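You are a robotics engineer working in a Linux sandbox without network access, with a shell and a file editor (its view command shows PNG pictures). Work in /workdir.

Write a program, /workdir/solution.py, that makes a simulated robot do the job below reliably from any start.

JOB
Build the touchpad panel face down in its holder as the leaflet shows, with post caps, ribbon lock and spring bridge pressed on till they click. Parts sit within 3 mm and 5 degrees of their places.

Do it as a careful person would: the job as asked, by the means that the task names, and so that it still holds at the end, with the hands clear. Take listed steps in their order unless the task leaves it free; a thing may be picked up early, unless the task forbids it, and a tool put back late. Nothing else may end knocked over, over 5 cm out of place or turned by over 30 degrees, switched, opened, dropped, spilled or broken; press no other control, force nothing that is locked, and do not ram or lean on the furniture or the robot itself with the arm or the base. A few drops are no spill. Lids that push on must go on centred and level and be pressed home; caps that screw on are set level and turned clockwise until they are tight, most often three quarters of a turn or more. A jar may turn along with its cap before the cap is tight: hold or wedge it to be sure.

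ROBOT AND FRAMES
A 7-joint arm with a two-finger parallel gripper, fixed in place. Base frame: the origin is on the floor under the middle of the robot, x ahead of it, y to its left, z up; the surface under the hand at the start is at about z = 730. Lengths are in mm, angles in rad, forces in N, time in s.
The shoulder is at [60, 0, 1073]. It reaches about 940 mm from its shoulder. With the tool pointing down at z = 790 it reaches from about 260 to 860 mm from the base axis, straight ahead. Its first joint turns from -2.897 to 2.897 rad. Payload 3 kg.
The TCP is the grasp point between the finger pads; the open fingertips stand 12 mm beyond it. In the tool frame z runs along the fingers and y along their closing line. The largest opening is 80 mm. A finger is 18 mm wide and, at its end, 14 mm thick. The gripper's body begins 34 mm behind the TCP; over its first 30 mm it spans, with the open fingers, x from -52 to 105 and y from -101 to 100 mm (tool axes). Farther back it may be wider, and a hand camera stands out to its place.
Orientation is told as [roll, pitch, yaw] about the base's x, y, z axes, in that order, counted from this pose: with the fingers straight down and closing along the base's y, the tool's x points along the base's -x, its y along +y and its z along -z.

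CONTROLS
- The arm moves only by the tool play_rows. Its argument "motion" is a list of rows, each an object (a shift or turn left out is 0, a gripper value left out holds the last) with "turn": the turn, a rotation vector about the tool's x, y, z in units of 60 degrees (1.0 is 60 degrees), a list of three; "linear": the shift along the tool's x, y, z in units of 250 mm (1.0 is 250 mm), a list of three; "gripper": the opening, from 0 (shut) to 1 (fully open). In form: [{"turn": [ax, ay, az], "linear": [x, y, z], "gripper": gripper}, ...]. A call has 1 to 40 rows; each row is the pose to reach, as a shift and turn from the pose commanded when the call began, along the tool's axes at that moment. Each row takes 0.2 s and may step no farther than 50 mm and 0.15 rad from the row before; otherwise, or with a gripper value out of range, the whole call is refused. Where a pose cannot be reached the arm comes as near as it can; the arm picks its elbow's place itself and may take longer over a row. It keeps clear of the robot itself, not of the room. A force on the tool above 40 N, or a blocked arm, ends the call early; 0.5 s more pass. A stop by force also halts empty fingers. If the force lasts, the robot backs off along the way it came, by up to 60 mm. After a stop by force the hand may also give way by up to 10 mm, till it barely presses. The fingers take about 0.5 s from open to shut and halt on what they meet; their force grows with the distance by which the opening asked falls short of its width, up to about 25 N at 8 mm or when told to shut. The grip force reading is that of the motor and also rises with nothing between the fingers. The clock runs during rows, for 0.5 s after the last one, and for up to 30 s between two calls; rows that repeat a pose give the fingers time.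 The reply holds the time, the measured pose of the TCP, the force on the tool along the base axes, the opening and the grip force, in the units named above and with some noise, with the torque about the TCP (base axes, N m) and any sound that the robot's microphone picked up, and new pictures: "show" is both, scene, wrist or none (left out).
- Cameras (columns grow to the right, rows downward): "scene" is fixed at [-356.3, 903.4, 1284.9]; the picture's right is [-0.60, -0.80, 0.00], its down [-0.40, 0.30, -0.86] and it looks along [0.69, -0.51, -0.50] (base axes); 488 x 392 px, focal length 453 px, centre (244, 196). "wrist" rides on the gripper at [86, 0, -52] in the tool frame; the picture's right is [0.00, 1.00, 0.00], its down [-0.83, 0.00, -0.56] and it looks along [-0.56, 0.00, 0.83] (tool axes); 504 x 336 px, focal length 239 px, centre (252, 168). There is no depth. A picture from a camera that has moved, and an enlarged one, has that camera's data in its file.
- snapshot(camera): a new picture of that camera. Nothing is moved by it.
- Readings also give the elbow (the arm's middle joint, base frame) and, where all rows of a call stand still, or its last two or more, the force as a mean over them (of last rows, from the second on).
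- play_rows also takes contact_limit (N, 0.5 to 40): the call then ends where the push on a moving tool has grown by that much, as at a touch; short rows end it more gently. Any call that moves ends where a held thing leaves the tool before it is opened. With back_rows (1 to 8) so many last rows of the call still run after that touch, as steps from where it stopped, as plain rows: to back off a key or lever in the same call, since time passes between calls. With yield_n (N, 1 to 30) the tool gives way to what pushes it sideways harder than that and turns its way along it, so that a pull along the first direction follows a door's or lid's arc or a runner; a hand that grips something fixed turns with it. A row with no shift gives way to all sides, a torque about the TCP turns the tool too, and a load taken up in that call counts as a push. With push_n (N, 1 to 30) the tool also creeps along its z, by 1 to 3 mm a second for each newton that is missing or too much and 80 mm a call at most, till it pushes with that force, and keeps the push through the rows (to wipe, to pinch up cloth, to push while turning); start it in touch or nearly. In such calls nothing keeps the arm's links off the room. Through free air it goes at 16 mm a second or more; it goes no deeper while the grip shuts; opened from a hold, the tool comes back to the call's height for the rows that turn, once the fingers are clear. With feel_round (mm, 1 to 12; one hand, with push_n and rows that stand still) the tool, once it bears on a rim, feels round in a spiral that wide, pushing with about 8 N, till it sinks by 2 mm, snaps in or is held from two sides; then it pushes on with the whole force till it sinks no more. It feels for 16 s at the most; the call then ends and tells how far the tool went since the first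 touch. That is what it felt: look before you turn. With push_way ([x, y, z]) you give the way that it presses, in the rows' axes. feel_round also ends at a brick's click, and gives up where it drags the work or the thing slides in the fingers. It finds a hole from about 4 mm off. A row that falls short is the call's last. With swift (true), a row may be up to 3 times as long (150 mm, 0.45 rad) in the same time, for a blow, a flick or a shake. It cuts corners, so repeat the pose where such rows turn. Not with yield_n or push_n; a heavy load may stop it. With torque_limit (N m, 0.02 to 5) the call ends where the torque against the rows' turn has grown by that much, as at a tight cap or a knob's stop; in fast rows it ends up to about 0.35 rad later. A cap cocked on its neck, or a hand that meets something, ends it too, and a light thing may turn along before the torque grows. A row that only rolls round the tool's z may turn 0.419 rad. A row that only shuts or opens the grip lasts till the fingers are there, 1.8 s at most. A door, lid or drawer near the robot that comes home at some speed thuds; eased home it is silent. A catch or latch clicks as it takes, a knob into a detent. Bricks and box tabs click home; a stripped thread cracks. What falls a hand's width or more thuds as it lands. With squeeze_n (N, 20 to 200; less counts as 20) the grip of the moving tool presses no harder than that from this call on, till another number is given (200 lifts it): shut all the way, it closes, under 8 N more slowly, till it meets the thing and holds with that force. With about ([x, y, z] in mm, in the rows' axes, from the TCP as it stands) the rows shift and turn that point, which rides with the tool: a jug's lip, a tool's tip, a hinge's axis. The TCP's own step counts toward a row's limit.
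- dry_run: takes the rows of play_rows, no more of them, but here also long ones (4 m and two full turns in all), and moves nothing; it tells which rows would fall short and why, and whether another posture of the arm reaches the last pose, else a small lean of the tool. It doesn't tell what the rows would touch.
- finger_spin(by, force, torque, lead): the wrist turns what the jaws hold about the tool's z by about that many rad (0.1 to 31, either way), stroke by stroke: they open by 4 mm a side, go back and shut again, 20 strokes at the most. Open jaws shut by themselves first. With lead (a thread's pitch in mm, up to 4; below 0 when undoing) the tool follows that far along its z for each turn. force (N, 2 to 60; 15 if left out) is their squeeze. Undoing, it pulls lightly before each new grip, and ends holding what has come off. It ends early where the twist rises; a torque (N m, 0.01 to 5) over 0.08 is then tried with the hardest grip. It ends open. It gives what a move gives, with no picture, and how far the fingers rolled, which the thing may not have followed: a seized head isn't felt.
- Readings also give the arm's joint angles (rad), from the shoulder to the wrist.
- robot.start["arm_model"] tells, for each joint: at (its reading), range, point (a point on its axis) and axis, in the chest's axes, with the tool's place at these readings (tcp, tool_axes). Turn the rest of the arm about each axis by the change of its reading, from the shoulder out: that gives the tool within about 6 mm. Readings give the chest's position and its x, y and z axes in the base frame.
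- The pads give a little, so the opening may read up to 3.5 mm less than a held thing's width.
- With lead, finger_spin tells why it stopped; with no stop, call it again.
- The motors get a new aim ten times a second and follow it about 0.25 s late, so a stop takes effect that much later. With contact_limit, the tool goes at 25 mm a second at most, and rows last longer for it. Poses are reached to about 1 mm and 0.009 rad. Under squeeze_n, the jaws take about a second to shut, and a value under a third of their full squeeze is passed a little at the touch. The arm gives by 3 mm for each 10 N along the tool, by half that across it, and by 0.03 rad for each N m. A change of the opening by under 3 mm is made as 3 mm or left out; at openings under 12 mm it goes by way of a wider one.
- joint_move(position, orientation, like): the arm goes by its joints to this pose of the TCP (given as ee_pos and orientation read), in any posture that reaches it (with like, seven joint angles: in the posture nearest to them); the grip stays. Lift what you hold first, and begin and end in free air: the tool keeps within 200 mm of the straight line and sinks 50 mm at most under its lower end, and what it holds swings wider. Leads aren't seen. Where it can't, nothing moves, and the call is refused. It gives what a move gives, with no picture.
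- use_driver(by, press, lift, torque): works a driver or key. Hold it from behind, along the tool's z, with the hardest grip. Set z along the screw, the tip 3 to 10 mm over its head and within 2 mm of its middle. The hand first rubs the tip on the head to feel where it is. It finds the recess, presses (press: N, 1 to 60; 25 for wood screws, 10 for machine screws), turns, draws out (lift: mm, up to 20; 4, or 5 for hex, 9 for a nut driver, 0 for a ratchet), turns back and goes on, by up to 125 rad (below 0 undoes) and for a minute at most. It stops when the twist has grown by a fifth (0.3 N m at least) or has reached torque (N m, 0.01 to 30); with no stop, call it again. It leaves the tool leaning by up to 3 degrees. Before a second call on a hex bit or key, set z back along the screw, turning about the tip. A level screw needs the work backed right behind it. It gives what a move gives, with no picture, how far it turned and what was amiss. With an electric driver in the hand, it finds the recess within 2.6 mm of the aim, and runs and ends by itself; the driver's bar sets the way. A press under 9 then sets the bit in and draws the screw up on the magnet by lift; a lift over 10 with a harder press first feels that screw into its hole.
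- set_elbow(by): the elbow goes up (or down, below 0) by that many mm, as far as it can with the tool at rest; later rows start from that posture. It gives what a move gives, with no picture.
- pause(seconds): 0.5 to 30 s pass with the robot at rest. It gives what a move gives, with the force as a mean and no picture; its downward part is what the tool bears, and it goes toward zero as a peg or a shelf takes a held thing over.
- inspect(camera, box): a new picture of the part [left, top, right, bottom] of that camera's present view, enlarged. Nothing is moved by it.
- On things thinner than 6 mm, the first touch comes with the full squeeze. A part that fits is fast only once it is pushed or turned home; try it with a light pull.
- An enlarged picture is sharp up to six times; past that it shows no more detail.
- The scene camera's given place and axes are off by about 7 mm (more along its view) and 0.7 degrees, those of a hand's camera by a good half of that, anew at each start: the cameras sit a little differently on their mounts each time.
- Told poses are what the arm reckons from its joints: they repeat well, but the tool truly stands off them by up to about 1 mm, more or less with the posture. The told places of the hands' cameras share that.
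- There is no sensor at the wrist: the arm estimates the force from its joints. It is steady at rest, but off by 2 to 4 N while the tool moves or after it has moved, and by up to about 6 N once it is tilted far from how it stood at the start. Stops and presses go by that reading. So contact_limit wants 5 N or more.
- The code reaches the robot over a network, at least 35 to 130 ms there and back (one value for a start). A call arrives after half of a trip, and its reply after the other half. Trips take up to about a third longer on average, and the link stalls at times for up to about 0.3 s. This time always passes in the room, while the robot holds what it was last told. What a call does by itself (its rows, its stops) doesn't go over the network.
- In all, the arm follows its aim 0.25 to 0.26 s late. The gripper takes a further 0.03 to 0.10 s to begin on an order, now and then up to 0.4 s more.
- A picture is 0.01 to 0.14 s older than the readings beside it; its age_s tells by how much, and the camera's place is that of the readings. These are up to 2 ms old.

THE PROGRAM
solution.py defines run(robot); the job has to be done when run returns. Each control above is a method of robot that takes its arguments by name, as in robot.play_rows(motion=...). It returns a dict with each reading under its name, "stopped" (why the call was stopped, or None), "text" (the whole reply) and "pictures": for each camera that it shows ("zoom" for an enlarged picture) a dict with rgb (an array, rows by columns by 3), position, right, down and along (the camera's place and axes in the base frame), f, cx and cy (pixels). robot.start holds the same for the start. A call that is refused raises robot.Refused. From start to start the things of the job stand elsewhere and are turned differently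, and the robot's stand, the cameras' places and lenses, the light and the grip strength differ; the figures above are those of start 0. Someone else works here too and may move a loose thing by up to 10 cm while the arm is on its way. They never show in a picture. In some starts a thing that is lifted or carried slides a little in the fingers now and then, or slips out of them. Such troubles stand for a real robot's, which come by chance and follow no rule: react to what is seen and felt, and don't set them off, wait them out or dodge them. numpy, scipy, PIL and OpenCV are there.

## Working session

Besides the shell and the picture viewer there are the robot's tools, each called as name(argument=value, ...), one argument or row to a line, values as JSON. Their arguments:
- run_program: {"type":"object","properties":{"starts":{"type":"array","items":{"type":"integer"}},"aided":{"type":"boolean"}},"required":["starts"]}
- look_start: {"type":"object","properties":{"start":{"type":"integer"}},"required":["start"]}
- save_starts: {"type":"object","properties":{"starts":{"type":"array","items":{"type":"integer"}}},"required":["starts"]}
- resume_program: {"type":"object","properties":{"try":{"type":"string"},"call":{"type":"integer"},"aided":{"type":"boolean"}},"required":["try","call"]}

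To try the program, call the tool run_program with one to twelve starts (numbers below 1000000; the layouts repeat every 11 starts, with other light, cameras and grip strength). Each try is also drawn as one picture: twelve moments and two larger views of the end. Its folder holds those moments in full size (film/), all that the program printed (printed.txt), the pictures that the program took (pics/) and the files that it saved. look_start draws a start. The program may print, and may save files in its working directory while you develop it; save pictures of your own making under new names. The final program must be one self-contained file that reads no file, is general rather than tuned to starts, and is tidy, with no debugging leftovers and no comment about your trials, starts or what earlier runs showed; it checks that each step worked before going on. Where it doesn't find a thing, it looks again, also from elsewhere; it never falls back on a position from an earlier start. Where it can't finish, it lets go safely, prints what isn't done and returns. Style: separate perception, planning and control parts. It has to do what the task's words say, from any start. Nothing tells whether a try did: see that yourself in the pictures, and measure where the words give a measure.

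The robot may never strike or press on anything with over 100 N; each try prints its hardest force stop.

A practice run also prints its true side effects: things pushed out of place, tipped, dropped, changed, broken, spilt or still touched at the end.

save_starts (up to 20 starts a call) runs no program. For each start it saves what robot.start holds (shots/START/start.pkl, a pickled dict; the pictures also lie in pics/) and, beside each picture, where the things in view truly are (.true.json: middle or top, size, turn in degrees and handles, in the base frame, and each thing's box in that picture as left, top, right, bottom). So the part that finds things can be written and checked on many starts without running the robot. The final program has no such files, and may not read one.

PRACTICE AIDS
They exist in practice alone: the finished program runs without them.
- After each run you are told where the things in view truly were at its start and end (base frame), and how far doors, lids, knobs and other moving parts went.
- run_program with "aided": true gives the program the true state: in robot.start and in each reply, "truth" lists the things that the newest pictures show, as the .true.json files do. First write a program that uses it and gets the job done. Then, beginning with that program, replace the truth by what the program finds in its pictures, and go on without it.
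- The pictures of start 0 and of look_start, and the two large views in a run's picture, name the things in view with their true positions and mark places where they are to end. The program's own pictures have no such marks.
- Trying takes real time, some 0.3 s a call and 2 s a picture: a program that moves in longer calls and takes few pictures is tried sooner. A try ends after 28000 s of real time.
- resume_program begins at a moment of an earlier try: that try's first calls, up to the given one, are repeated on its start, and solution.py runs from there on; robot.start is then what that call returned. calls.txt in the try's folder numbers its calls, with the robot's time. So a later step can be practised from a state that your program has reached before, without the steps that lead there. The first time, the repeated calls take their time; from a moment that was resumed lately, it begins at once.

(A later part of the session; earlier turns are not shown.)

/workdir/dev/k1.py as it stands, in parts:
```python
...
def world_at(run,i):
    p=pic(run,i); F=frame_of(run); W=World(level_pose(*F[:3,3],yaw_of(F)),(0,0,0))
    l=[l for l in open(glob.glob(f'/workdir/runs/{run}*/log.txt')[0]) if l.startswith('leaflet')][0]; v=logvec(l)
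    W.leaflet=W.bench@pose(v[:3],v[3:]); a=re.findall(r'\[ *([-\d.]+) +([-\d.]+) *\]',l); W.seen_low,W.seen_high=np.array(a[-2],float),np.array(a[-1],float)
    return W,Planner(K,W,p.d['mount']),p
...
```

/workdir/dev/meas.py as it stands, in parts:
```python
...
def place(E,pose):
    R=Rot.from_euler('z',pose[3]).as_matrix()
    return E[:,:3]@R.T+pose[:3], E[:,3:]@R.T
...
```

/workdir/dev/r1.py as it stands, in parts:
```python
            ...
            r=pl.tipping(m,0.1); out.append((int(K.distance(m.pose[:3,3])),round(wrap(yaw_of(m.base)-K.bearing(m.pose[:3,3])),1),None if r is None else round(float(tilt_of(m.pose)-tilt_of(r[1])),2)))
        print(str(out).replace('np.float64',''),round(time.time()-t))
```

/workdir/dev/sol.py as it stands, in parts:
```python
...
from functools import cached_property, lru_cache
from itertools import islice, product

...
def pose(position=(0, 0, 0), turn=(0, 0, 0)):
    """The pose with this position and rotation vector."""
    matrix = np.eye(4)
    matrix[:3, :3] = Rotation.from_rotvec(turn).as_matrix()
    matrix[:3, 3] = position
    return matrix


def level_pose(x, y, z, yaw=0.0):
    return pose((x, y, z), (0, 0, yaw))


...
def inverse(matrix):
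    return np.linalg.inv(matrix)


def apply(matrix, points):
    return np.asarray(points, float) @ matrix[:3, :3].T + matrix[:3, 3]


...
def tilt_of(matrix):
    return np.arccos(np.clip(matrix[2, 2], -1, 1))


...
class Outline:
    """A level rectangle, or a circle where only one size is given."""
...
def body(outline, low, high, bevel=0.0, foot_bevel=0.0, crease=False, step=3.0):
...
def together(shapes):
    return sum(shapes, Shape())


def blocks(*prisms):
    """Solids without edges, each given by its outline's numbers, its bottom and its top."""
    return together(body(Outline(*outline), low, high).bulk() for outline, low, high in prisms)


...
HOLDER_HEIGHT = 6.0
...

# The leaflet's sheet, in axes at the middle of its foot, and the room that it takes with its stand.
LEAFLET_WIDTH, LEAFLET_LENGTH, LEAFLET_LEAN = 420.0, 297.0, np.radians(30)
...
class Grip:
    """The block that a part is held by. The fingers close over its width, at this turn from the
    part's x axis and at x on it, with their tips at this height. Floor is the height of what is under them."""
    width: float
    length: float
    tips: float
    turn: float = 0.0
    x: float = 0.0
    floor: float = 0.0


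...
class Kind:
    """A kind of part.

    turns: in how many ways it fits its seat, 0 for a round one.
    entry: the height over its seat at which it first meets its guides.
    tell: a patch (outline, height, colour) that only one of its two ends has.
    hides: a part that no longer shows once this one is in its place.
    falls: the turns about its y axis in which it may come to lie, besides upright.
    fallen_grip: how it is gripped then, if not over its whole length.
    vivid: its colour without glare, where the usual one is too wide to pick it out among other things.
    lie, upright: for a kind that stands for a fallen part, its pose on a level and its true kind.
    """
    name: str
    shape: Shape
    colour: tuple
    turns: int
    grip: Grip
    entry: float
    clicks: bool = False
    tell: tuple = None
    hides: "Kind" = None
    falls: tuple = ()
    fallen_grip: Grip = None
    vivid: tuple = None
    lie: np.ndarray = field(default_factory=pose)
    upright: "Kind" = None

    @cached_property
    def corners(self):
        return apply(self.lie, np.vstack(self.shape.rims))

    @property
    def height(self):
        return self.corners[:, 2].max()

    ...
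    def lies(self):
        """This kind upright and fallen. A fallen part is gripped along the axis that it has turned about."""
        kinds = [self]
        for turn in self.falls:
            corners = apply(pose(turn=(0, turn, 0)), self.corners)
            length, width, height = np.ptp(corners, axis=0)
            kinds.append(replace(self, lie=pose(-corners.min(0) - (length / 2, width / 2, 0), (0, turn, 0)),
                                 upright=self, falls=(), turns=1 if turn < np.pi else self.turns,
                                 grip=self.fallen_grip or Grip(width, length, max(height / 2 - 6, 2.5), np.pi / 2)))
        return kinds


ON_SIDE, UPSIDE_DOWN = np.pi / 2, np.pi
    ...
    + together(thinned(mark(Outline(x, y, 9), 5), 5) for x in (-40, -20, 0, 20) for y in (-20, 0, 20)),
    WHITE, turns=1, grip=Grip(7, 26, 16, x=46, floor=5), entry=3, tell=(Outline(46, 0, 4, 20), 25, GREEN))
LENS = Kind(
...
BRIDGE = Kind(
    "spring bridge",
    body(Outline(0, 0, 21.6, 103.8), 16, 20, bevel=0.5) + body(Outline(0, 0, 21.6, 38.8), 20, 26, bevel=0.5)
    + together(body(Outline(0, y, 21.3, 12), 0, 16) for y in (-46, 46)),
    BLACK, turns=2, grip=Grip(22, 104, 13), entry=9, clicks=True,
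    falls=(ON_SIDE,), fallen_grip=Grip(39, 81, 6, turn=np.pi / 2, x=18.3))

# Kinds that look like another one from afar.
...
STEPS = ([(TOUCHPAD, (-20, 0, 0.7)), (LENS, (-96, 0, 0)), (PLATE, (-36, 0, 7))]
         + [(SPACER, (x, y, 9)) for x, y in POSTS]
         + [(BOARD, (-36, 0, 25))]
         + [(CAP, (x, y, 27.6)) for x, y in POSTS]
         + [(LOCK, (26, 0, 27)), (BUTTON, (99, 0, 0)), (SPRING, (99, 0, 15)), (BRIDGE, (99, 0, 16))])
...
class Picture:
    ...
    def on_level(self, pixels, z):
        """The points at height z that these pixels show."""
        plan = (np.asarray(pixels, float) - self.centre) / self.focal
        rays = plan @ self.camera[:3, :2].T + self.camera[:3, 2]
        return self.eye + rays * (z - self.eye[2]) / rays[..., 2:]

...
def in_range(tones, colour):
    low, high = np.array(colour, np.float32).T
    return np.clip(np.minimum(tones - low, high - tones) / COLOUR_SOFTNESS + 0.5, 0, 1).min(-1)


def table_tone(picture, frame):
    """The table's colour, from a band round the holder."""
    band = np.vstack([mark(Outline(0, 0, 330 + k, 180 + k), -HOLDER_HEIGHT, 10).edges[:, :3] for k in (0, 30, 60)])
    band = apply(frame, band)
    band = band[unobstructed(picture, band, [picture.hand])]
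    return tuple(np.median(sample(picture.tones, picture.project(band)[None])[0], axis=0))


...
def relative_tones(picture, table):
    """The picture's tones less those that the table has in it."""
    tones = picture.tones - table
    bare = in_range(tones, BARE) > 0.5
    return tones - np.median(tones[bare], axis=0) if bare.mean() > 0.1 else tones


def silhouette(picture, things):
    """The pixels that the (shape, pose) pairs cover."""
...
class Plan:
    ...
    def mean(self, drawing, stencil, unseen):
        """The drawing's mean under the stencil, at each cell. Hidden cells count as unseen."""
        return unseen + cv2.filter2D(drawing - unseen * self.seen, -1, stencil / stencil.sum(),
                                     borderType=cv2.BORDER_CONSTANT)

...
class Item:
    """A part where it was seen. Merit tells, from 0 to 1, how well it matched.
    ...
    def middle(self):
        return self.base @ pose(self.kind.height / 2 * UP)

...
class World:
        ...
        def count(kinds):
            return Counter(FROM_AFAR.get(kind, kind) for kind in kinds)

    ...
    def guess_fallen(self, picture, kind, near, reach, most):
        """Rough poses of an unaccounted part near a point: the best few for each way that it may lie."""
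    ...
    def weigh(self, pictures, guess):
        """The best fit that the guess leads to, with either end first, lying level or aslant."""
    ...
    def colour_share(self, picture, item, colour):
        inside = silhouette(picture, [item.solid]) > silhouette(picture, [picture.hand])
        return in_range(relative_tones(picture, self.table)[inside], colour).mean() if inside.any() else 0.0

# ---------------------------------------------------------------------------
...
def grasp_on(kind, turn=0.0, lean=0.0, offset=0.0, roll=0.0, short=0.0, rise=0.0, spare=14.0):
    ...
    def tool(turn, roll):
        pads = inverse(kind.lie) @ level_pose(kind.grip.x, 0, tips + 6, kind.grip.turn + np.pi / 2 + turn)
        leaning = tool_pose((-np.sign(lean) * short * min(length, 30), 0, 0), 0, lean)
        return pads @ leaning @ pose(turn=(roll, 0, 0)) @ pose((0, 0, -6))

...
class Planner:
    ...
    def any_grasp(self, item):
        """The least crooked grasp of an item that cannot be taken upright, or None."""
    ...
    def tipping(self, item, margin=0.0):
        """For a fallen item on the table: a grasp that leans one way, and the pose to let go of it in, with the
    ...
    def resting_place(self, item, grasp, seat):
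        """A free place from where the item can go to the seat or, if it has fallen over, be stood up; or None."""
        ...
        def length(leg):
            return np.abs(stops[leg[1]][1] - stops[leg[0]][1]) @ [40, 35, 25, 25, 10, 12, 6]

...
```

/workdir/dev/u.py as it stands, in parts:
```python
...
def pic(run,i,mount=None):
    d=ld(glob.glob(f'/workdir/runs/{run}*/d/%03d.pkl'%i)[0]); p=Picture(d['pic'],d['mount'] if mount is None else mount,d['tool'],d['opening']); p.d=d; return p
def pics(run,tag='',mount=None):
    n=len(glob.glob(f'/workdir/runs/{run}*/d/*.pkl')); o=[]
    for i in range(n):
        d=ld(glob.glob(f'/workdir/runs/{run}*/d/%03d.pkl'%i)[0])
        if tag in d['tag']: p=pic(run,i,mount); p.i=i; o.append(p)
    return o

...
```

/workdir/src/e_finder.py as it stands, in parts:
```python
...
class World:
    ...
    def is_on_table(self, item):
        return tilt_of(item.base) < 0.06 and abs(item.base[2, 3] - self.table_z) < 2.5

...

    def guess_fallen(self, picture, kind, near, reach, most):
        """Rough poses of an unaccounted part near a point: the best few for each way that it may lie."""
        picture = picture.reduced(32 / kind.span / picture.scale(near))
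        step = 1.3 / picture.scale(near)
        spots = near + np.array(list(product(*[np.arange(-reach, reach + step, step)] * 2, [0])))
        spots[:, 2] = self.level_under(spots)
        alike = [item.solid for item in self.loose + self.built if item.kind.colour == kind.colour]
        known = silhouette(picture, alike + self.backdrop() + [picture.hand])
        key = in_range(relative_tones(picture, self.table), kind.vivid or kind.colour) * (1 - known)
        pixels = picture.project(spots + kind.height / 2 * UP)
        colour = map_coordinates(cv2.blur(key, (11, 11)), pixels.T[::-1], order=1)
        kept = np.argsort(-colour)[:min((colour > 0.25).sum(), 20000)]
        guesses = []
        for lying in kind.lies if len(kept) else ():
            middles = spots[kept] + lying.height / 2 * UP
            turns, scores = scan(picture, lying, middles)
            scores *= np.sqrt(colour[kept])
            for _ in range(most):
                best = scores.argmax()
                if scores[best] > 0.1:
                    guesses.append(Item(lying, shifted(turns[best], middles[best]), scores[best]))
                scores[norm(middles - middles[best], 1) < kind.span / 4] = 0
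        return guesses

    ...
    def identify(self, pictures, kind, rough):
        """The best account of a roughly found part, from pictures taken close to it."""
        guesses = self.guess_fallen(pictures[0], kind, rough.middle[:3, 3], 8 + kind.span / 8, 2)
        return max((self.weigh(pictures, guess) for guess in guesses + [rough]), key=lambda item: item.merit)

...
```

View /workdir/view/a.png

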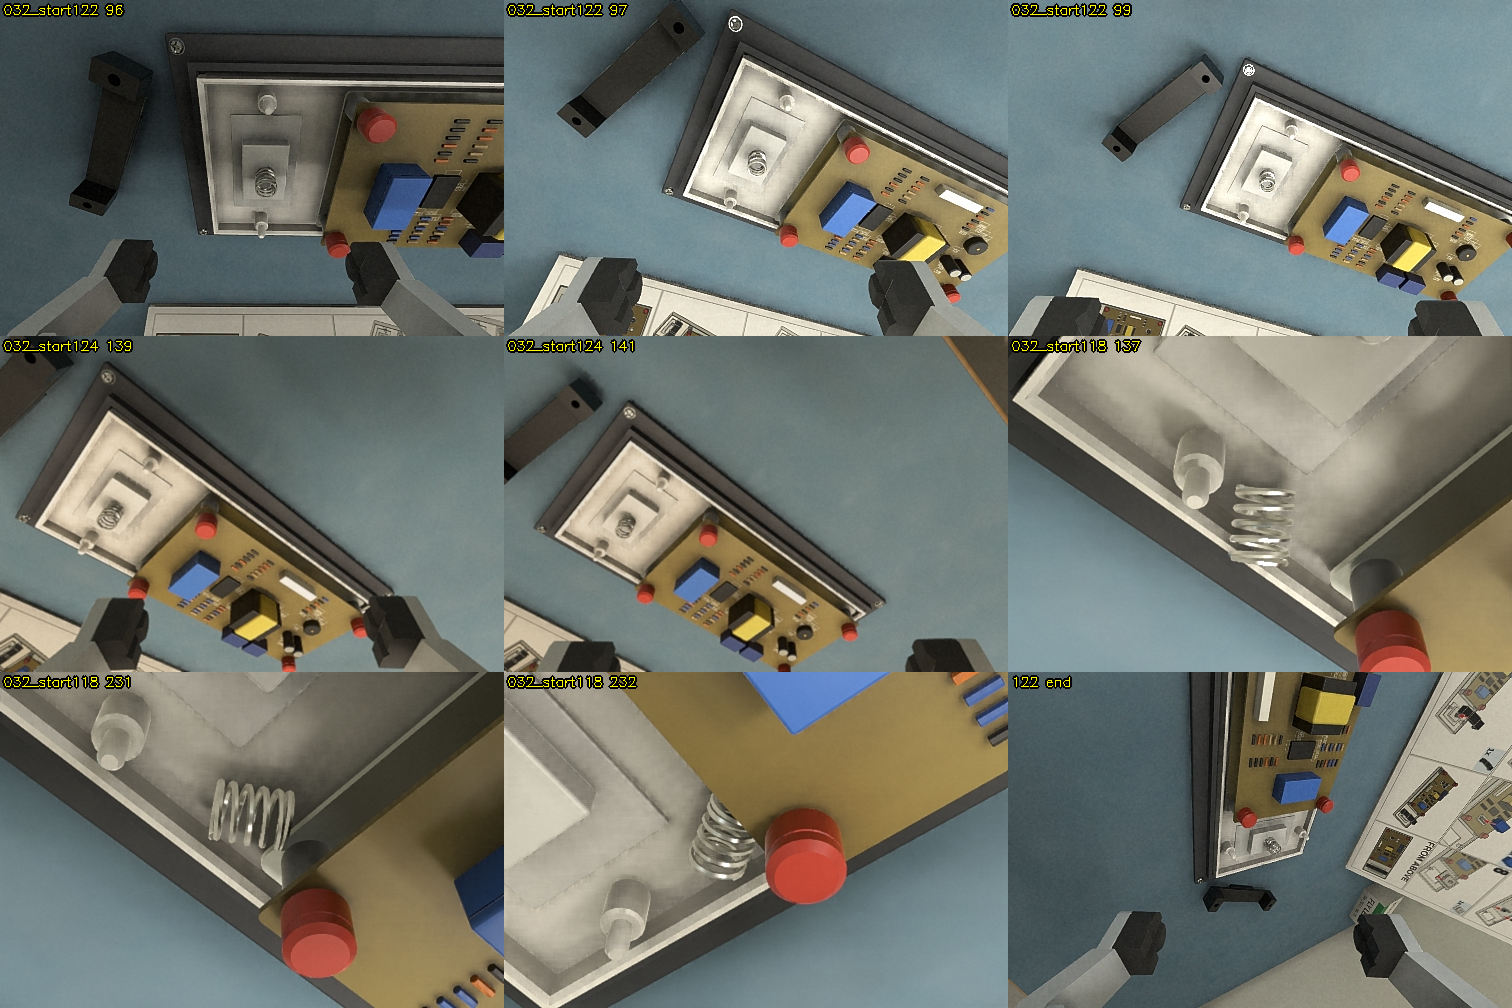

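View /workdir/runs/032_start122/film.png

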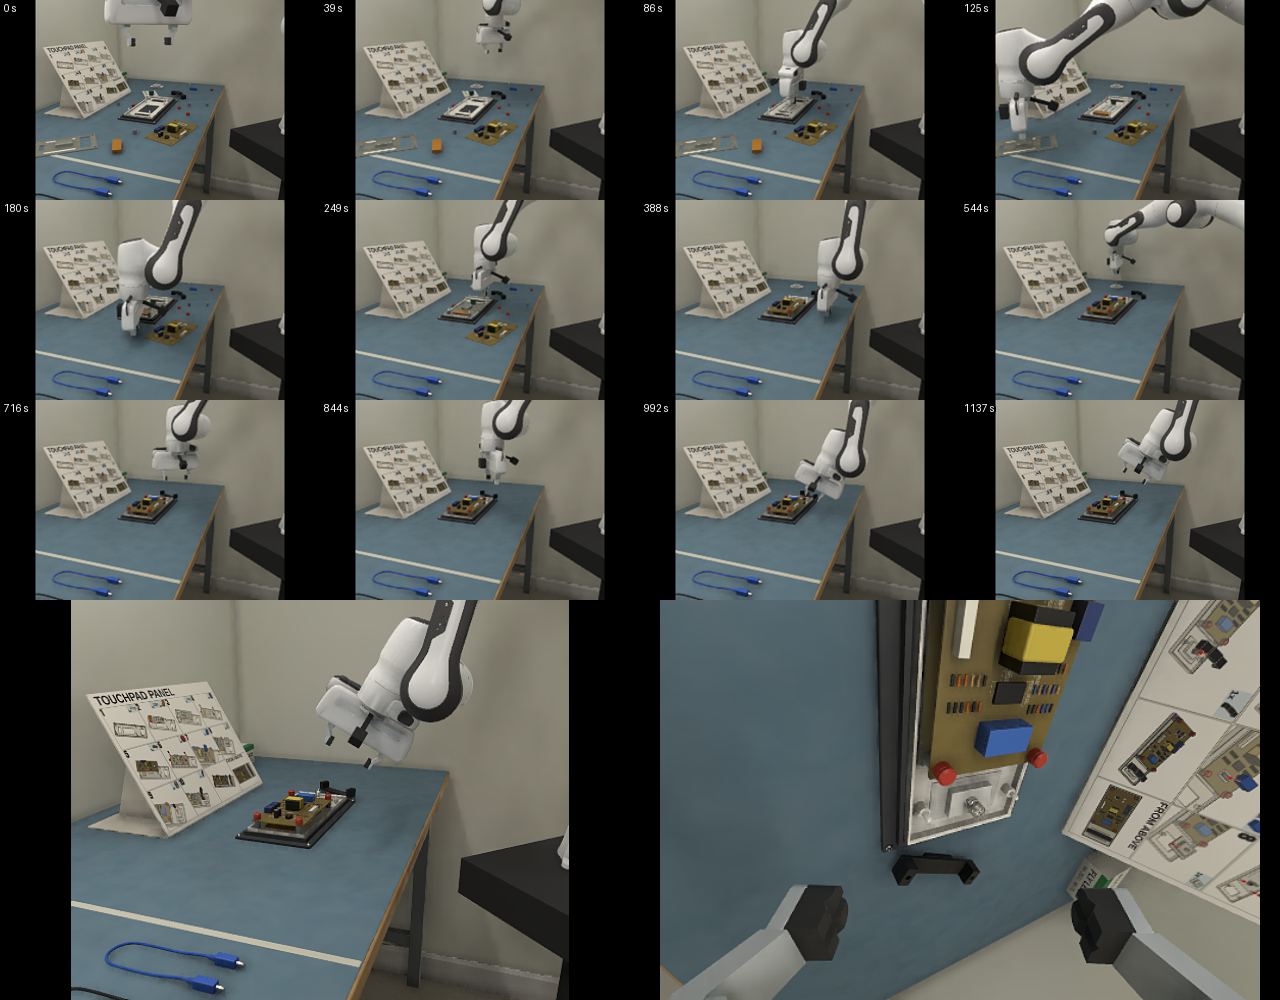

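```bash
cd /workdir; python3 - <<'EOF'
def sub(f,a,b):
    s=open(f).read(); assert s.count(a)==1,(f,a,s.count(a)); open(f,'w').write(s.replace(a,b))
c='src/c_parts.py'
sub(c,'''    part's x axis and at x on it, with their tips at this height. Floor is the height of what is under them."""''',
 '''    part's x axis and at this place on it, with their tips at this height. Floor is the height of what is under them."""''')
sub(c,"    x: float = 0.0\n    floor","    at: tuple = (0, 0)\n    floor")
sub(c,"fallen_grip: how it is gripped then, if not over its whole length.","fallen_grips: how it is gripped in each of them, if not over its whole length.")
sub(c,"    fallen_grip: Grip = None\n","    fallen_grips: tuple = ()\n")
sub(c,"        for turn in self.falls:\n","        for turn, grip in zip_longest(self.falls, self.fallen_grips):\n")
sub(c,'''                                 upright=self, falls=(), turns=1 if turn < np.pi else self.turns,
                                 grip=self.fallen_grip or Grip(''','''                                 upright=self, falls=(), fallen_grips=(), turns=1 if turn < np.pi else self.turns,
                                 grip=grip or Grip(''')
sub(c,"grip=Grip(7, 26, 16, x=46, floor=5)","grip=Grip(7, 26, 16, at=(46, 0), floor=5)")
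sub(c,'''    + together(body(Outline(0, y, 21.3, 12), 0, 16) for y in (-46, 46)),
    BLACK, turns=2, grip=Grip(22, 104, 13), entry=9, clicks=True,
    falls=(ON_SIDE,), fallen_grip=Grip(39, 81, 6, turn=np.pi / 2, x=18.3))''','''    + together(body(Outline(0, y, 21.3, 12), 0, 16) for y in (-46, 46)),
    BLACK, turns=2, grip=Grip(22, 104, 13), entry=9, clicks=True, falls=(ON_SIDE, UPSIDE_DOWN),
    fallen_grips=(Grip(39, 81, 6, turn=np.pi / 2, at=(18.3, 0)),
                  Grip(12, 22, 13, turn=np.pi / 2, at=(0, 46), floor=10.5)))''')
sub(c,'''# The leaflet's sheet, in axes''','''# What shows of the holder round the frame: it is as dark as a black part.
BORDER = blocks(*(((x, y, length, width), -HOLDER_HEIGHT, top) for side in (-1, 1) for x, y, length, width, top in (
    (0, side * 67, 304, 18, 0), (side * 143, 0, 18, 152, 0), (0, side * 61.5, 284, 8, 6), (side * 138.5, 0, 8, 130, 6))))

# The leaflet's sheet, in axes''')
sub('src/a_geometry.py','import islice, product','import islice, product, zip_longest')
sub('src/f_planning.py',"level_pose(kind.grip.x, 0, tips + 6,","level_pose(*kind.grip.at, tips + 6,")
sub('src/e_finder.py','''        inside = silhouette(picture, [item.solid]) > silhouette(picture, [picture.hand])
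        return in_range(relative_tones(picture, self.table)[inside], colour).mean() if inside.any() else 0.0
''','''        """How much of the item has the colour, where neither the hand nor a look-alike would account for it."""
        covers = [picture.hand] + ([(BORDER, self.frame)] if colour == BLACK else [])
        inside = silhouette(picture, [item.solid]) > silhouette(picture, covers)
        return in_range(relative_tones(picture, self.table)[inside], colour).mean() if inside.any() else 0.0
''')
EOF
grep -n "grip\.x" src/*; cd dev; cat > r12.py <<'EOF'
from k1 import *
import sol
def setup(run,i):
    W,pl,p=world_at(run,i); W.built=[Item(k,W.frame@pose(s)) for k,s in STEPS[:15]]
    W.table=table_tone(pic(run,pics(run,'cal')[0].i-1,p.d['mount']),W.frame); return W,pl
def show(W,it): return (apply(inverse(W.frame),it.middle[:3,3]).round().tolist(),round(float(tilt_of(it.pose)),2),round(float(it.merit),2),it.dbg)
for f in sorted(glob.glob('/workdir/runs/0[23]*/log.txt'))[int(sys.argv[1])::2]:
    L=open(f).read().split('\n'); k=[i for i,l in enumerate(L) if l.startswith('DROPPED spring bridge')]
    if not k: continue
    run=f.split('/')[-2]; idx=[(int(l.split()[1]),l.split()[2]) for l in L[k[0]:] if l.startswith('  pic') and len(l.split())>2]
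    combs=[i for i,t in idx if t=='comb'][:2]
    if not combs: continue
    W,pl=setup(run,combs[0]); print('==',run,[l[:110] for l in L[k[0]:] if l.startswith('identified')][:1],flush=True)
    for i in combs:
        p=pic(run,i); T=[t for t in p.d['truth'] or [] if t['name']=='spring bridge']
        near=p.on_level(np.array(p.rgb.shape[1::-1])/2,W.table_z+15); near[2]=W.table_z
        if T: near=np.r_[T[0]['centre'][:2],W.table_z]+[25,-20,0]
        found=sorted([W.weigh([p],g) for g in W.guess_fallen(p,BRIDGE,near,75,2)],key=lambda x:-x.merit)
        print(' ',i,[(apply(inverse(W.frame),t['centre']).round().tolist(),t.get('tilt')) for t in T],*[show(W,x) for x in found[:3]],sep='\n     ',flush=True)
EOF
(timeout 550 python3 r12.py 0 > r5a.txt 2>&1 &) ; sleep 4; timeout 540 python3 r12.py 1 > r5b.txt 2>&1; sleep 10; cat r5a.txt r5b.txt | sed 's/np.float64//g'
```

```text
== 028_start99 ['identified [140.  -4. -14.] 0.24 0.5 (1.0, 75, 0.61, 0.85, 8.0) T(80.7 -106.6 21.1 yaw 2 tilt 0)']
 
     229
     [([272.0, -24.0, 7.0], 0)]
     ([271.0, -24.0, 7.0], 0.0, 0.8, (0.9, 155, 0.9, 1.0, 0.0))
     ([271.0, -24.0, 7.0], 0.0, 0.8, (0.9, 155, 0.9, 1.0, 0.1))
     ([271.0, -30.0, 7.0], 3.14, 0.61, (0.7, 160, 0.87, 1.0, 0.1))
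 
     232
     [([272.0, -24.0, 7.0], 0)]
     ([270.0, -23.0, 7.0], 0.0, 0.66, (0.79, 160, 0.82, 1.0, 0.1))
     ([270.0, -23.0, 7.0], 0.0, 0.66, (0.78, 160, 0.82, 1.0, 0.1))
     ([272.0, -23.0, 5.0], 1.57, 0.53, (0.63, 162, 0.83, 1.0, 0.0))
== 032_start123 ['identified [146. -28.  11.] 1.57 0.31 (0.47, 259, 0.64, 0.9, 3.5) T(-153.0 -73.6 -3.3 yaw 1 tilt 0)']
 
     160
     [([220.0, -181.0, 8.0], 0)]
     ([216.0, -210.0, 7.0], 3.14, 0.31, (0.42, 155, 0.62, 1.0, 0.0))
     ([216.0, -198.0, 7.0], 3.14, 0.3, (0.43, 156, 0.58, 1.0, 0.0))
     ([219.0, -198.0, 7.0], 0.0, 0.27, (0.38, 156, 0.57, 1.0, 0.0))
 
     161
     [([220.0, -181.0, 8.0], 0)]
     ([218.0, -181.0, 7.0], 0.0, 0.39, (0.56, 104, 0.62, 1.0, 0.1))
     ([216.0, -165.0, 7.0], 3.14, 0.33, (0.48, 121, 0.56, 1.0, 0.0))
     ([227.0, -194.0, 5.0], 1.57, 0.3, (0.47, 79, 0.54, 1.0, 0.0))
== 032_start127 ['identified [148.   4.  13.] 0.0 0.32 (0.47, 275, 0.55, 1.0, 2.4) T(42.2 -76.0 -6.1 yaw 0 tilt 0)']
 
     154
     [([232.0, -19.0, 7.0], 0)]
     ([233.0, -19.0, 7.0], 0.0, 0.8, (0.9, 148, 0.92, 1.0, 0.1))
     ([233.0, -19.0, 7.0], 0.0, 0.79, (0.89, 148, 0.92, 1.0, 0.0))
     ([233.0, -23.0, 7.0], 3.14, 0.66, (0.75, 161, 0.9, 1.0, 0.0))
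 
     157
     [([232.0, -19.0, 7.0], 0)]
     ([232.0, -20.0, 7.0], 0.0, 0.68, (0.8, 160, 0.83, 1.0, 0.0))
     ([232.0, -20.0, 7.0], 0.0, 0.67, (0.79, 160, 0.83, 1.0, 0.1))
     ([235.0, -20.0, 5.0], 1.57, 0.54, (0.63, 163, 0.84, 1.0, 0.0))
== 032_start91 ['identified [145. -25.  10.] 1.57 0.29 (0.44, 253, 0.61, 0.92, 3.3) T(48.8 -93.6 -3.5 yaw -0 tilt 0)']
 
     210
     [([246.0, -56.0, 7.0], 0)]
     ([245.0, -57.0, 7.0], 0.0, 0.71, (0.8, 139, 0.92, 1.0, 0.0))
     ([245.0, -57.0, 7.0], 0.0, 0.69, (0.78, 139, 0.93, 1.0, 0.0))
     ([245.0, -52.0, 7.0], 3.14, 0.64, (0.72, 158, 0.91, 1.0, 0.0))
 
     213
     [([246.0, -56.0, 7.0], 0)]
     ([245.0, -56.0, 7.0], 0.0, 0.62, (0.72, 160, 0.83, 1.0, 0.1))
     ([245.0, -56.0, 7.0], 0.0, 0.61, (0.72, 160, 0.83, 1.0, 0.0))
     ([247.0, -55.0, 5.0], 1.57, 0.55, (0.64, 163, 0.84, 1.0, 0.0))
== 021_start59 ['identified [140.   9.  -3.] 0.25 0.41 (0.72, 144, 0.63, 0.85) T(79.9 -101.4 10.4 yaw 2 tilt 0)']
 
     161
     [([269.0, -7.0, 7.0], 0)]
     ([269.0, -6.0, 7.0], 0.0, 0.77, (0.87, 155, 0.92, 1.0, 0.1))
     ([269.0, -6.0, 7.0], 0.0, 0.77, (0.87, 155, 0.92, 1.0, 0.0))
     ([268.0, -6.0, 7.0], 2.93, 0.54, (0.82, 158, 0.96, 0.73, 3.9))
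 
     164
     [([269.0, -7.0, 7.0], 0)]
     ([269.0, -6.0, 7.0], 0.0, 0.67, (0.77, 159, 0.88, 1.0, 0.0))
     ([269.0, -6.0, 7.0], 0.0, 0.66, (0.76, 159, 0.88, 1.0, 0.0))
     ([271.0, -6.0, 5.0], 1.57, 0.56, (0.64, 163, 0.87, 1.0, 0.0))
== 027_start80 ['identified [146.  -6.  11.] 1.57 0.35 (0.48, 234, 0.64, 1.0, 6.0) T(15.0 -60.6 -3.4 yaw 1 tilt 0)']
 
     93
     [([199.0, -38.0, 7.0], 0)]
     ([199.0, -39.0, 7.0], 0.0, 0.72, (0.83, 155, 0.89, 1.0, 0.1))
     ([153.0, -14.0, 26.0], 2.79, 0.47, (0.78, 160, 0.6, 0.84, 2.7))
     ([150.0, -9.0, 20.0], 0.33, 0.46, (0.78, 155, 0.56, 0.85, 0.4))
 
     96
     [([199.0, -38.0, 7.0], 0)]
     ([198.0, -39.0, 7.0], 0.0, 0.7, (0.81, 158, 0.86, 1.0, 0.1))
     ([198.0, -39.0, 7.0], 0.0, 0.7, (0.81, 158, 0.86, 1.0, 0.1))
     ([201.0, -39.0, 5.0], 1.57, 0.45, (0.52, 164, 0.83, 1.0, 0.0))
== 027_start84 ['identified [149. -25.   9.] 1.58 0.36 (0.51, 256, 0.6, 1.0, 7.5) T(86.6 -136.5 -0.7 yaw 180 tilt 0)']
 
     351
     [([307.0, -62.0, 8.0], 0)]
     ([306.0, -63.0, 7.0], 0.0, 0.83, (0.94, 155, 0.91, 1.0, 0.0))
     ([306.0, -63.0, 7.0], 0.0, 0.83, (0.94, 155, 0.91, 1.0, 0.1))
     ([307.0, -68.0, 7.0], 3.14, 0.64, (0.75, 161, 0.86, 1.0, 0.0))
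 
     354
     [([307.0, -62.0, 8.0], 0)]
     ([306.0, -62.0, 7.0], 0.0, 0.69, (0.81, 160, 0.82, 1.0, 0.1))
     ([306.0, -62.0, 7.0], 0.0, 0.68, (0.81, 160, 0.82, 1.0, 0.1))
     ([308.0, -62.0, 5.0], 1.57, 0.6, (0.7, 163, 0.84, 1.0, 0.0))
== 028_start101 ['identified [116. -25.  21.] 1.22 0.66 (0.86, 318, 0.93, 0.85, 9.4) T(0.1 -0.1 1.1 yaw 178 tilt 71)']
 
     121
     [([116.0, -25.0, 22.0], 71)]
     ([127.0, 7.0, 17.0], 0.0, 0.48, (0.59, 138, 0.79, 1.0, 2.4))
     ([127.0, -7.0, 18.0], 2.85, 0.43, (0.63, 136, 0.77, 0.85, 1.5))
     ([146.0, 2.0, 11.0], 1.57, 0.3, (0.52, 124, 0.48, 0.9, 3.5))
 
     124
     [([221.0, -20.0, 6.0], 90)]
     ([221.0, -21.0, 5.0], 1.57, 0.64, (0.85, 163, 0.65, 1.0, 0.1))
     ([220.0, -21.0, 5.0], 1.57, 0.64, (0.85, 163, 0.65, 1.0, 0.1))
     ([220.0, -25.0, 7.0], 3.14, 0.33, (0.52, 160, 0.47, 1.0, 0.0))
== 028_start92 ['identified [359.  19.   5.] 1.57 0.61 (0.89, 333, 0.53, 1.0, 60.0) T(0.4 -0.1 0.7 yaw -175 tilt 90)']
 
     139
     [([359.0, 19.0, 5.0], 90)]
     ([359.0, 19.0, 5.0], 1.57, 0.58, (0.95, 164, 0.43, 1.0, 0.1))
     ([359.0, 19.0, 5.0], 1.57, 0.58, (0.95, 164, 0.43, 1.0, 0.1))
     ([358.0, 17.0, 7.0], 0.0, 0.37, (0.64, 159, 0.39, 1.0, 0.0))
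 
     142
     [([320.0, -40.0, 5.0], 90)]
     ([320.0, -40.0, 5.0], 1.57, 0.6, (0.79, 167, 0.67, 1.0, 0.1))
     ([320.0, -40.0, 5.0], 1.57, 0.59, (0.78, 167, 0.67, 1.0, 0.1))
     ([316.0, -43.0, 7.0], 3.14, 0.31, (0.55, 160, 0.37, 1.0, 0.0))
== 030_start100 ['identified [ 86. -70.  10.] 0.32 0.48 (0.74, 274, 0.91, 0.74, 3.8) T(94.2 -62.7 -2.8 yaw -88 tilt 0)']
 
     134
     [([197.0, -48.0, 7.0], 0)]
     ([196.0, -47.0, 7.0], 0.0, 0.85, (0.95, 148, 0.94, 1.0, 0.0))
     ([139.0, -23.0, 11.0], 1.57, 0.22, (0.52, 122, 0.29, 0.89, 3.4))
     ([144.0, -29.0, 13.0], 3.14, 0.18, (0.58, 134, 0.14, 0.9, 3.5))
 
     135
     [([197.0, -48.0, 7.0], 0)]
     ([139.0, -23.0, 11.0], 1.57, 0.23, (0.52, 125, 0.29, 0.92, 3.3))
     ([139.0, -23.0, 11.0], 1.57, 0.21, (0.51, 122, 0.27, 0.88, 3.4))
     ([143.0, -35.0, 13.0], 3.14, 0.19, (0.67, 113, 0.11, 0.94, 3.1))
== 030_start115 ['identified [ 210. -125.    7.] 0.0 0.7 (0.84, 313, 0.82, 1.0, 0.3) T(0.8 -1.3 1.4 yaw -1 tilt 0)']
 
     133
     [([211.0, -126.0, 8.0], 0)]
     ([210.0, -127.0, 7.0], 0.0, 0.67, (0.82, 157, 0.78, 1.0, 0.1))
     ([210.0, -127.0, 7.0], 0.0, 0.66, (0.8, 157, 0.79, 1.0, 0.1))
     ([208.0, -127.0, 5.0], 1.57, 0.3, (0.37, 166, 0.75, 1.0, 0.0))
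== 030_start94 ['identified [148.   2.  13.] 0.0 0.25 (0.41, 275, 0.51, 0.9, 3.5) T(37.6 -66.1 -6.0 yaw -1 tilt 0)']
 
     182
     [([221.0, -19.0, 7.0], 0)]
     ([222.0, -19.0, 7.0], 0.0, 0.74, (0.83, 155, 0.93, 1.0, 0.0))
     ([222.0, -19.0, 11.0], 2.91, 0.47, (0.61, 158, 0.95, 0.85, 2.1))
     ([230.0, -21.0, 5.0], 1.57, 0.33, (0.51, 205, 0.46, 1.0, 0.0))
 
     185
     [([221.0, -19.0, 7.0], 0)]
     ([221.0, -18.0, 7.0], 0.0, 0.66, (0.78, 159, 0.82, 1.0, 0.0))
     ([221.0, -18.0, 7.0], 0.0, 0.64, (0.75, 159, 0.82, 1.0, 0.0))
     ([223.0, -18.0, 5.0], 1.57, 0.47, (0.55, 163, 0.82, 1.0, 0.0))
== 032_start116 ['identified [147. -29.  13.] 0.0 0.29 (0.42, 297, 0.53, 1.0, 2.5) T(106.8 -109.3 -5.8 yaw 1 tilt 0)']
 
     124
     [([300.0, -30.0, 7.0], 0)]
     ([300.0, -30.0, 7.0], 0.0, 0.79, (0.9, 155, 0.9, 1.0, 0.1))
     ([300.0, -30.0, 7.0], 0.0, 0.78, (0.89, 155, 0.9, 1.0, 0.0))
     ([299.0, -40.0, 18.0], 2.92, 0.42, (0.61, 160, 0.87, 0.79, 3.2))
 
     127
     [([300.0, -30.0, 7.0], 0)]
     ([299.0, -30.0, 7.0], 0.0, 0.74, (0.88, 160, 0.82, 1.0, 0.1))
     ([299.0, -30.0, 7.0], 0.0, 0.74, (0.88, 160, 0.82, 1.0, 0.0))
     ([301.0, -30.0, 5.0], 1.57, 0.59, (0.69, 163, 0.84, 1.0, 0.0))
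== 032_start122 ['identified [ 98. -73.  11.] 0.01 0.5 (0.63, 304, 0.81, 0.95, 3.0) T?']
 
     99
     []
     ([101.0, -70.0, 14.0], 0.29, 0.45, (0.85, 153, 0.68, 0.69, 4.4))
     ([144.0, 4.0, 10.0], 3.05, 0.3, (0.81, 125, 0.27, 0.8, 3.1))
     ([145.0, 7.0, 13.0], 0.0, 0.27, (0.66, 142, 0.19, 1.0, 2.3))
 
     104
     []
     ([194.0, -17.0, 7.0], 3.14, 0.73, (0.85, 161, 0.84, 1.0, 0.0))
     ([194.0, -17.0, 7.0], 3.14, 0.73, (0.85, 161, 0.84, 1.0, 0.1))
     ([194.0, -11.0, 6.0], 0.76, 0.34, (0.75, 154, 0.9, 0.51, 25.5))
== 032_start124 ['identified [ 27. -74.  13.] 0.0 0.54 (0.64, 299, 0.84, 1.0, 1.8) T(153.9 -71.5 -5.4 yaw 77 tilt 180)']
 
     130
     [([187.0, -15.0, 7.0], 180)]
     ([144.0, -1.0, 13.0], 3.14, 0.3, (0.6, 129, 0.35, 0.93, 3.2))
     ([143.0, 6.0, 13.0], 3.14, 0.3, (0.61, 127, 0.31, 0.96, 2.9))
     ([144.0, 3.0, 11.0], 1.57, 0.16, (0.53, 131, 0.14, 0.89, 3.6))
 
     131
     [([187.0, -15.0, 7.0], 180)]
     ([143.0, 6.0, 13.0], 3.14, 0.31, (0.76, 46, 0.29, 0.96, 2.9))
     ([149.0, 11.0, 13.0], 0.0, 0.21, (0.53, 45, 0.3, 0.92, 3.3))
     ([150.0, 7.0, 19.0], 0.0, 0.21, (0.5, 52, 0.28, 1.0, 1.2))
== 032_start94 ['identified [252. -21.   7.] 0.0 0.76 (0.87, 312, 0.89, 1.0, 0.6) T(0.3 -0.3 0.6 yaw -0 tilt 0)']
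 
     286
     [([252.0, -21.0, 7.0], 0)]
     ([251.0, -22.0, 7.0], 0.0, 0.78, (0.88, 155, 0.91, 1.0, 0.0))
     ([251.0, -22.0, 7.0], 0.0, 0.77, (0.87, 155, 0.91, 1.0, 0.0))
     ([250.0, -31.0, 19.0], 2.9, 0.4, (0.6, 160, 0.89, 0.76, 3.6))
 
     287
     [([252.0, -21.0, 7.0], 0)]
     ([251.0, -22.0, 7.0], 0.0, 0.78, (0.92, 87, 0.94, 1.0, 0.1))
     ([251.0, -22.0, 7.0], 0.0, 0.78, (0.92, 87, 0.94, 1.0, 0.0))
     ([253.0, -30.0, 9.0], 2.93, 0.45, (0.62, 79, 0.97, 0.85, 1.1))
```

```bash
cd /workdir; python3 - <<'EOF'
def sub(f,a,b):
    s=open(f).read(); assert s.count(a)==1,(f,a,s.count(a)); open(f,'w').write(s.replace(a,b))
e='src/e_finder.py'
sub(e,'''        covers = [picture.hand] + ([(BORDER, self.frame)] if colour == BLACK else [])
        inside = silhouette(picture, [item.solid]) > silhouette(picture, covers)
''','''        inside = silhouette(picture, [item.solid]) > silhouette(picture, [picture.hand] + self.lookalikes(colour))
''')
sub(e,'''    def guess_fallen(self''','''    def lookalikes(self, colour):
        return [(BORDER, self.frame)] if colour == BLACK else []

    def guess_fallen(self''')
sub(e,'''        key = in_range(relative_tones(picture, self.table), kind.vivid or kind.colour) * (1 - known)
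''','''        key = in_range(relative_tones(picture, self.table), kind.vivid or kind.colour) * (1 - known)
        key *= 1 - 0.6 * silhouette(picture, self.lookalikes(kind.colour))
''')
EOF
cd dev; cat > r13.py <<'EOF'
from k1 import *
def setup(run,i):
    W,pl,p=world_at(run,i); W.built=[Item(k,W.frame@pose(s)) for k,s in STEPS[:15]]
    W.table=table_tone(pic(run,pics(run,'cal')[0].i-1,p.d['mount']),W.frame); return W,pl
def show(W,it): return (apply(inverse(W.frame),it.middle[:3,3]).round().tolist(),round(float(tilt_of(it.pose)),2),round(float(it.merit),2),it.dbg)
for run,ii,xy in (('032_start122',(96,97,98,99,104,105,106),(150,0)),('032_start124',(130,131,132,133,141),(150,0)),('028_start101',(121,122,123),(100,0))):
    W,pl=setup(run,ii[0])
    for i in ii:
        p=pic(run,i); near=apply(W.frame,(*xy,-6))
        found=sorted([W.weigh([p],g) for g in W.guess_fallen(p,BRIDGE,near,75,2)],key=lambda x:-x.merit)
        print(run,i,*[show(W,x) for x in found[:2]],sep='\n     ',flush=True)
W,pl=setup('032_start122',104); P=[pic('032_start122',i) for i in (105,106)]
g=Item(BRIDGE.lies[2],W.frame@level_pose(194,-17,-6,0)@BRIDGE.lies[2].lie); it=W.identify(P,BRIDGE,g); print(show(W,it),W.is_on_table(it))
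print(pl.tipping(it)); t=time.time(); gr=pl.any_grasp(it); print(gr.dbg,time.time()-t); place=pl.resting_place(it,gr,W.frame); print(apply(inverse(W.frame),place[:3,3]),time.time()-t)
r=pl.tipping(Item(it.kind,place)); print(tilt_of(r[1]))
EOF
python3 r13.py | sed 's/np.float64//g'; grep -n "DROPPED spring bridge" -B4 ../runs/032_start12[24]/log.txt | cut -c1-150
```

```text
032_start122
     96
     ([195.0, -17.0, 7.0], 3.14, 0.71, (0.82, 159, 0.85, 1.0, 0.1))
     ([195.0, -17.0, 7.0], 3.14, 0.71, (0.82, 159, 0.85, 1.0, 0.0))
032_start122
     97
     ([195.0, -17.0, 7.0], 3.14, 0.85, (0.95, 149, 0.93, 1.0, 0.0))
     ([195.0, -17.0, 7.0], 3.14, 0.84, (0.94, 149, 0.93, 1.0, 0.0))
032_start122
     98
     ([195.0, -17.0, 7.0], 3.14, 0.73, (0.86, 161, 0.84, 1.0, 0.1))
     ([195.0, -17.0, 7.0], 3.14, 0.73, (0.86, 161, 0.84, 1.0, 0.0))
032_start122
     99
     ([195.0, -17.0, 7.0], 3.14, 0.68, (0.77, 161, 0.9, 1.0, 0.0))
     ([195.0, -17.0, 7.0], 3.14, 0.68, (0.77, 161, 0.9, 1.0, 0.0))
032_start122
     104
     ([194.0, -17.0, 7.0], 3.14, 0.74, (0.86, 161, 0.84, 1.0, 0.0))
     ([194.0, -17.0, 7.0], 3.14, 0.73, (0.86, 161, 0.84, 1.0, 0.0))
032_start122
     105
     ([195.0, -17.0, 7.0], 3.14, 0.76, (0.86, 162, 0.88, 1.0, 0.0))
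     ([195.0, -17.0, 7.0], 3.14, 0.75, (0.86, 162, 0.88, 1.0, 0.0))
032_start122
     106
     ([195.0, -16.0, 7.0], 3.14, 0.76, (0.87, 161, 0.88, 1.0, 0.0))
     ([195.0, -16.0, 7.0], 3.14, 0.74, (0.85, 161, 0.88, 1.0, 0.0))
032_start124
     130
     ([186.0, -16.0, 7.0], 3.14, 0.85, (0.97, 99, 0.97, 1.0, 0.0))
     ([190.0, -3.0, 7.0], 0.0, 0.64, (0.77, 105, 0.86, 1.0, 0.0))
032_start124
     131
     ([58.0, -16.0, 39.0], 2.65, 0.22, (0.57, 147, 0.4, 0.67, 4.6))
     ([55.0, -16.0, 37.0], 1.57, 0.22, (0.39, 145, 0.38, 1.0, 0.8))
032_start124
     132
     ([186.0, -16.0, 7.0], 3.14, 0.75, (0.83, 167, 0.94, 1.0, 0.0))
     ([186.0, -16.0, 7.0], 3.14, 0.75, (0.83, 167, 0.94, 1.0, 0.0))
032_start124
     133
     ([186.0, -16.0, 7.0], 3.14, 0.85, (0.97, 97, 0.97, 1.0, 0.0))
     ([190.0, -3.0, 7.0], 0.0, 0.65, (0.8, 90, 0.85, 1.0, 0.0))
032_start124
     141
     ([187.0, -16.0, 7.0], 3.14, 0.77, (0.9, 131, 0.87, 1.0, 0.0))
     ([189.0, -8.0, 7.0], 3.14, 0.66, (0.74, 122, 0.96, 1.0, 0.0))
028_start101
     121
     ([116.0, -26.0, 22.0], 1.26, 0.65, (0.84, 152, 0.97, 0.85, 0.5))
     ([127.0, 7.0, 17.0], 0.0, 0.48, (0.58, 138, 0.79, 1.0, 2.4))
028_start101
     122
     ([115.0, -24.0, 18.0], 1.52, 0.53, (0.68, 148, 0.98, 0.85, 2.3))
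     ([124.0, -26.0, 17.0], 0.0, 0.52, (0.59, 155, 0.93, 1.0, 2.4))
028_start101
     123
     ([80.0, -67.0, 13.0], 3.14, 0.36, (0.54, 125, 0.63, 0.92, 3.3))
     ([40.0, -66.0, 14.0], 1.57, 0.35, (0.58, 105, 0.46, 1.0, 1.7))
([195.0, -17.0, 7.0], 3.14, 0.75, (0.86, 323, 0.88, 1.0, 0.2)) True
(Grasp(tool=array([[ 0.878, -0.   , -0.479,  2.877],
       [ 0.   ,  1.   , -0.   , 46.   ],
       [ 0.479,  0.   ,  0.878,  0.654],
       [ 0.   ,  0.   ,  0.   ,  1.   ]]), held=array([[  0.878,   0.   ,   0.479,  -2.838],
       [ -0.   ,   1.   ,   0.   , -46.   ],
       [ -0.479,  -0.   ,   0.878,   0.805],
       [  0.   ,   0.   ,   0.   ,   1.   ]]), width=np.int64(12), opening=(26.0)), array([[  0.107,  -0.957,   0.268, 615.467],
       [ -0.346,  -0.289,  -0.893, 218.589],
       [  0.932,   0.003,  -0.362, 749.233],
       [  0.   ,   0.   ,   0.   ,   1.   ]]))
([3.14, 0.0, 0.0, 0.0, 0.0, 0.0, 12.0], 1.4) 0.43579983711242676
[220. -20.  20.] 0.7037973403930664
1.7915926535897932
../runs/032_start122/log.txt-425-soft 21.7 [-0.5  0.4 -0.6] 
../runs/032_start122/log.txt-426-take 685.6 [-0.0 0.3 -0.1|-0.000 0.002 0.001] 21.5 31.3 None
../runs/032_start122/log.txt-427-swing 689.0 None 
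../runs/032_start122/log.txt-428-INJECT spring bridge 0.71 80
../runs/032_start122/log.txt:429:DROPPED spring bridge None [106.91   -3.989  86.821]
--
../runs/032_start124/log.txt-560-soft 21.7 [-0.2 -0.2  0.5] 
../runs/032_start124/log.txt-561-take 985.4 [0.3 0.1 -0.0|0.003 -0.004 -0.003] 21.3 41.9 None
../runs/032_start124/log.txt-562-swing 990.1 None 
../runs/032_start124/log.txt-563-INJECT spring bridge 0.86 189
../runs/032_start124/log.txt:564:DROPPED spring bridge None [48.508 18.246 86.15 ]
```

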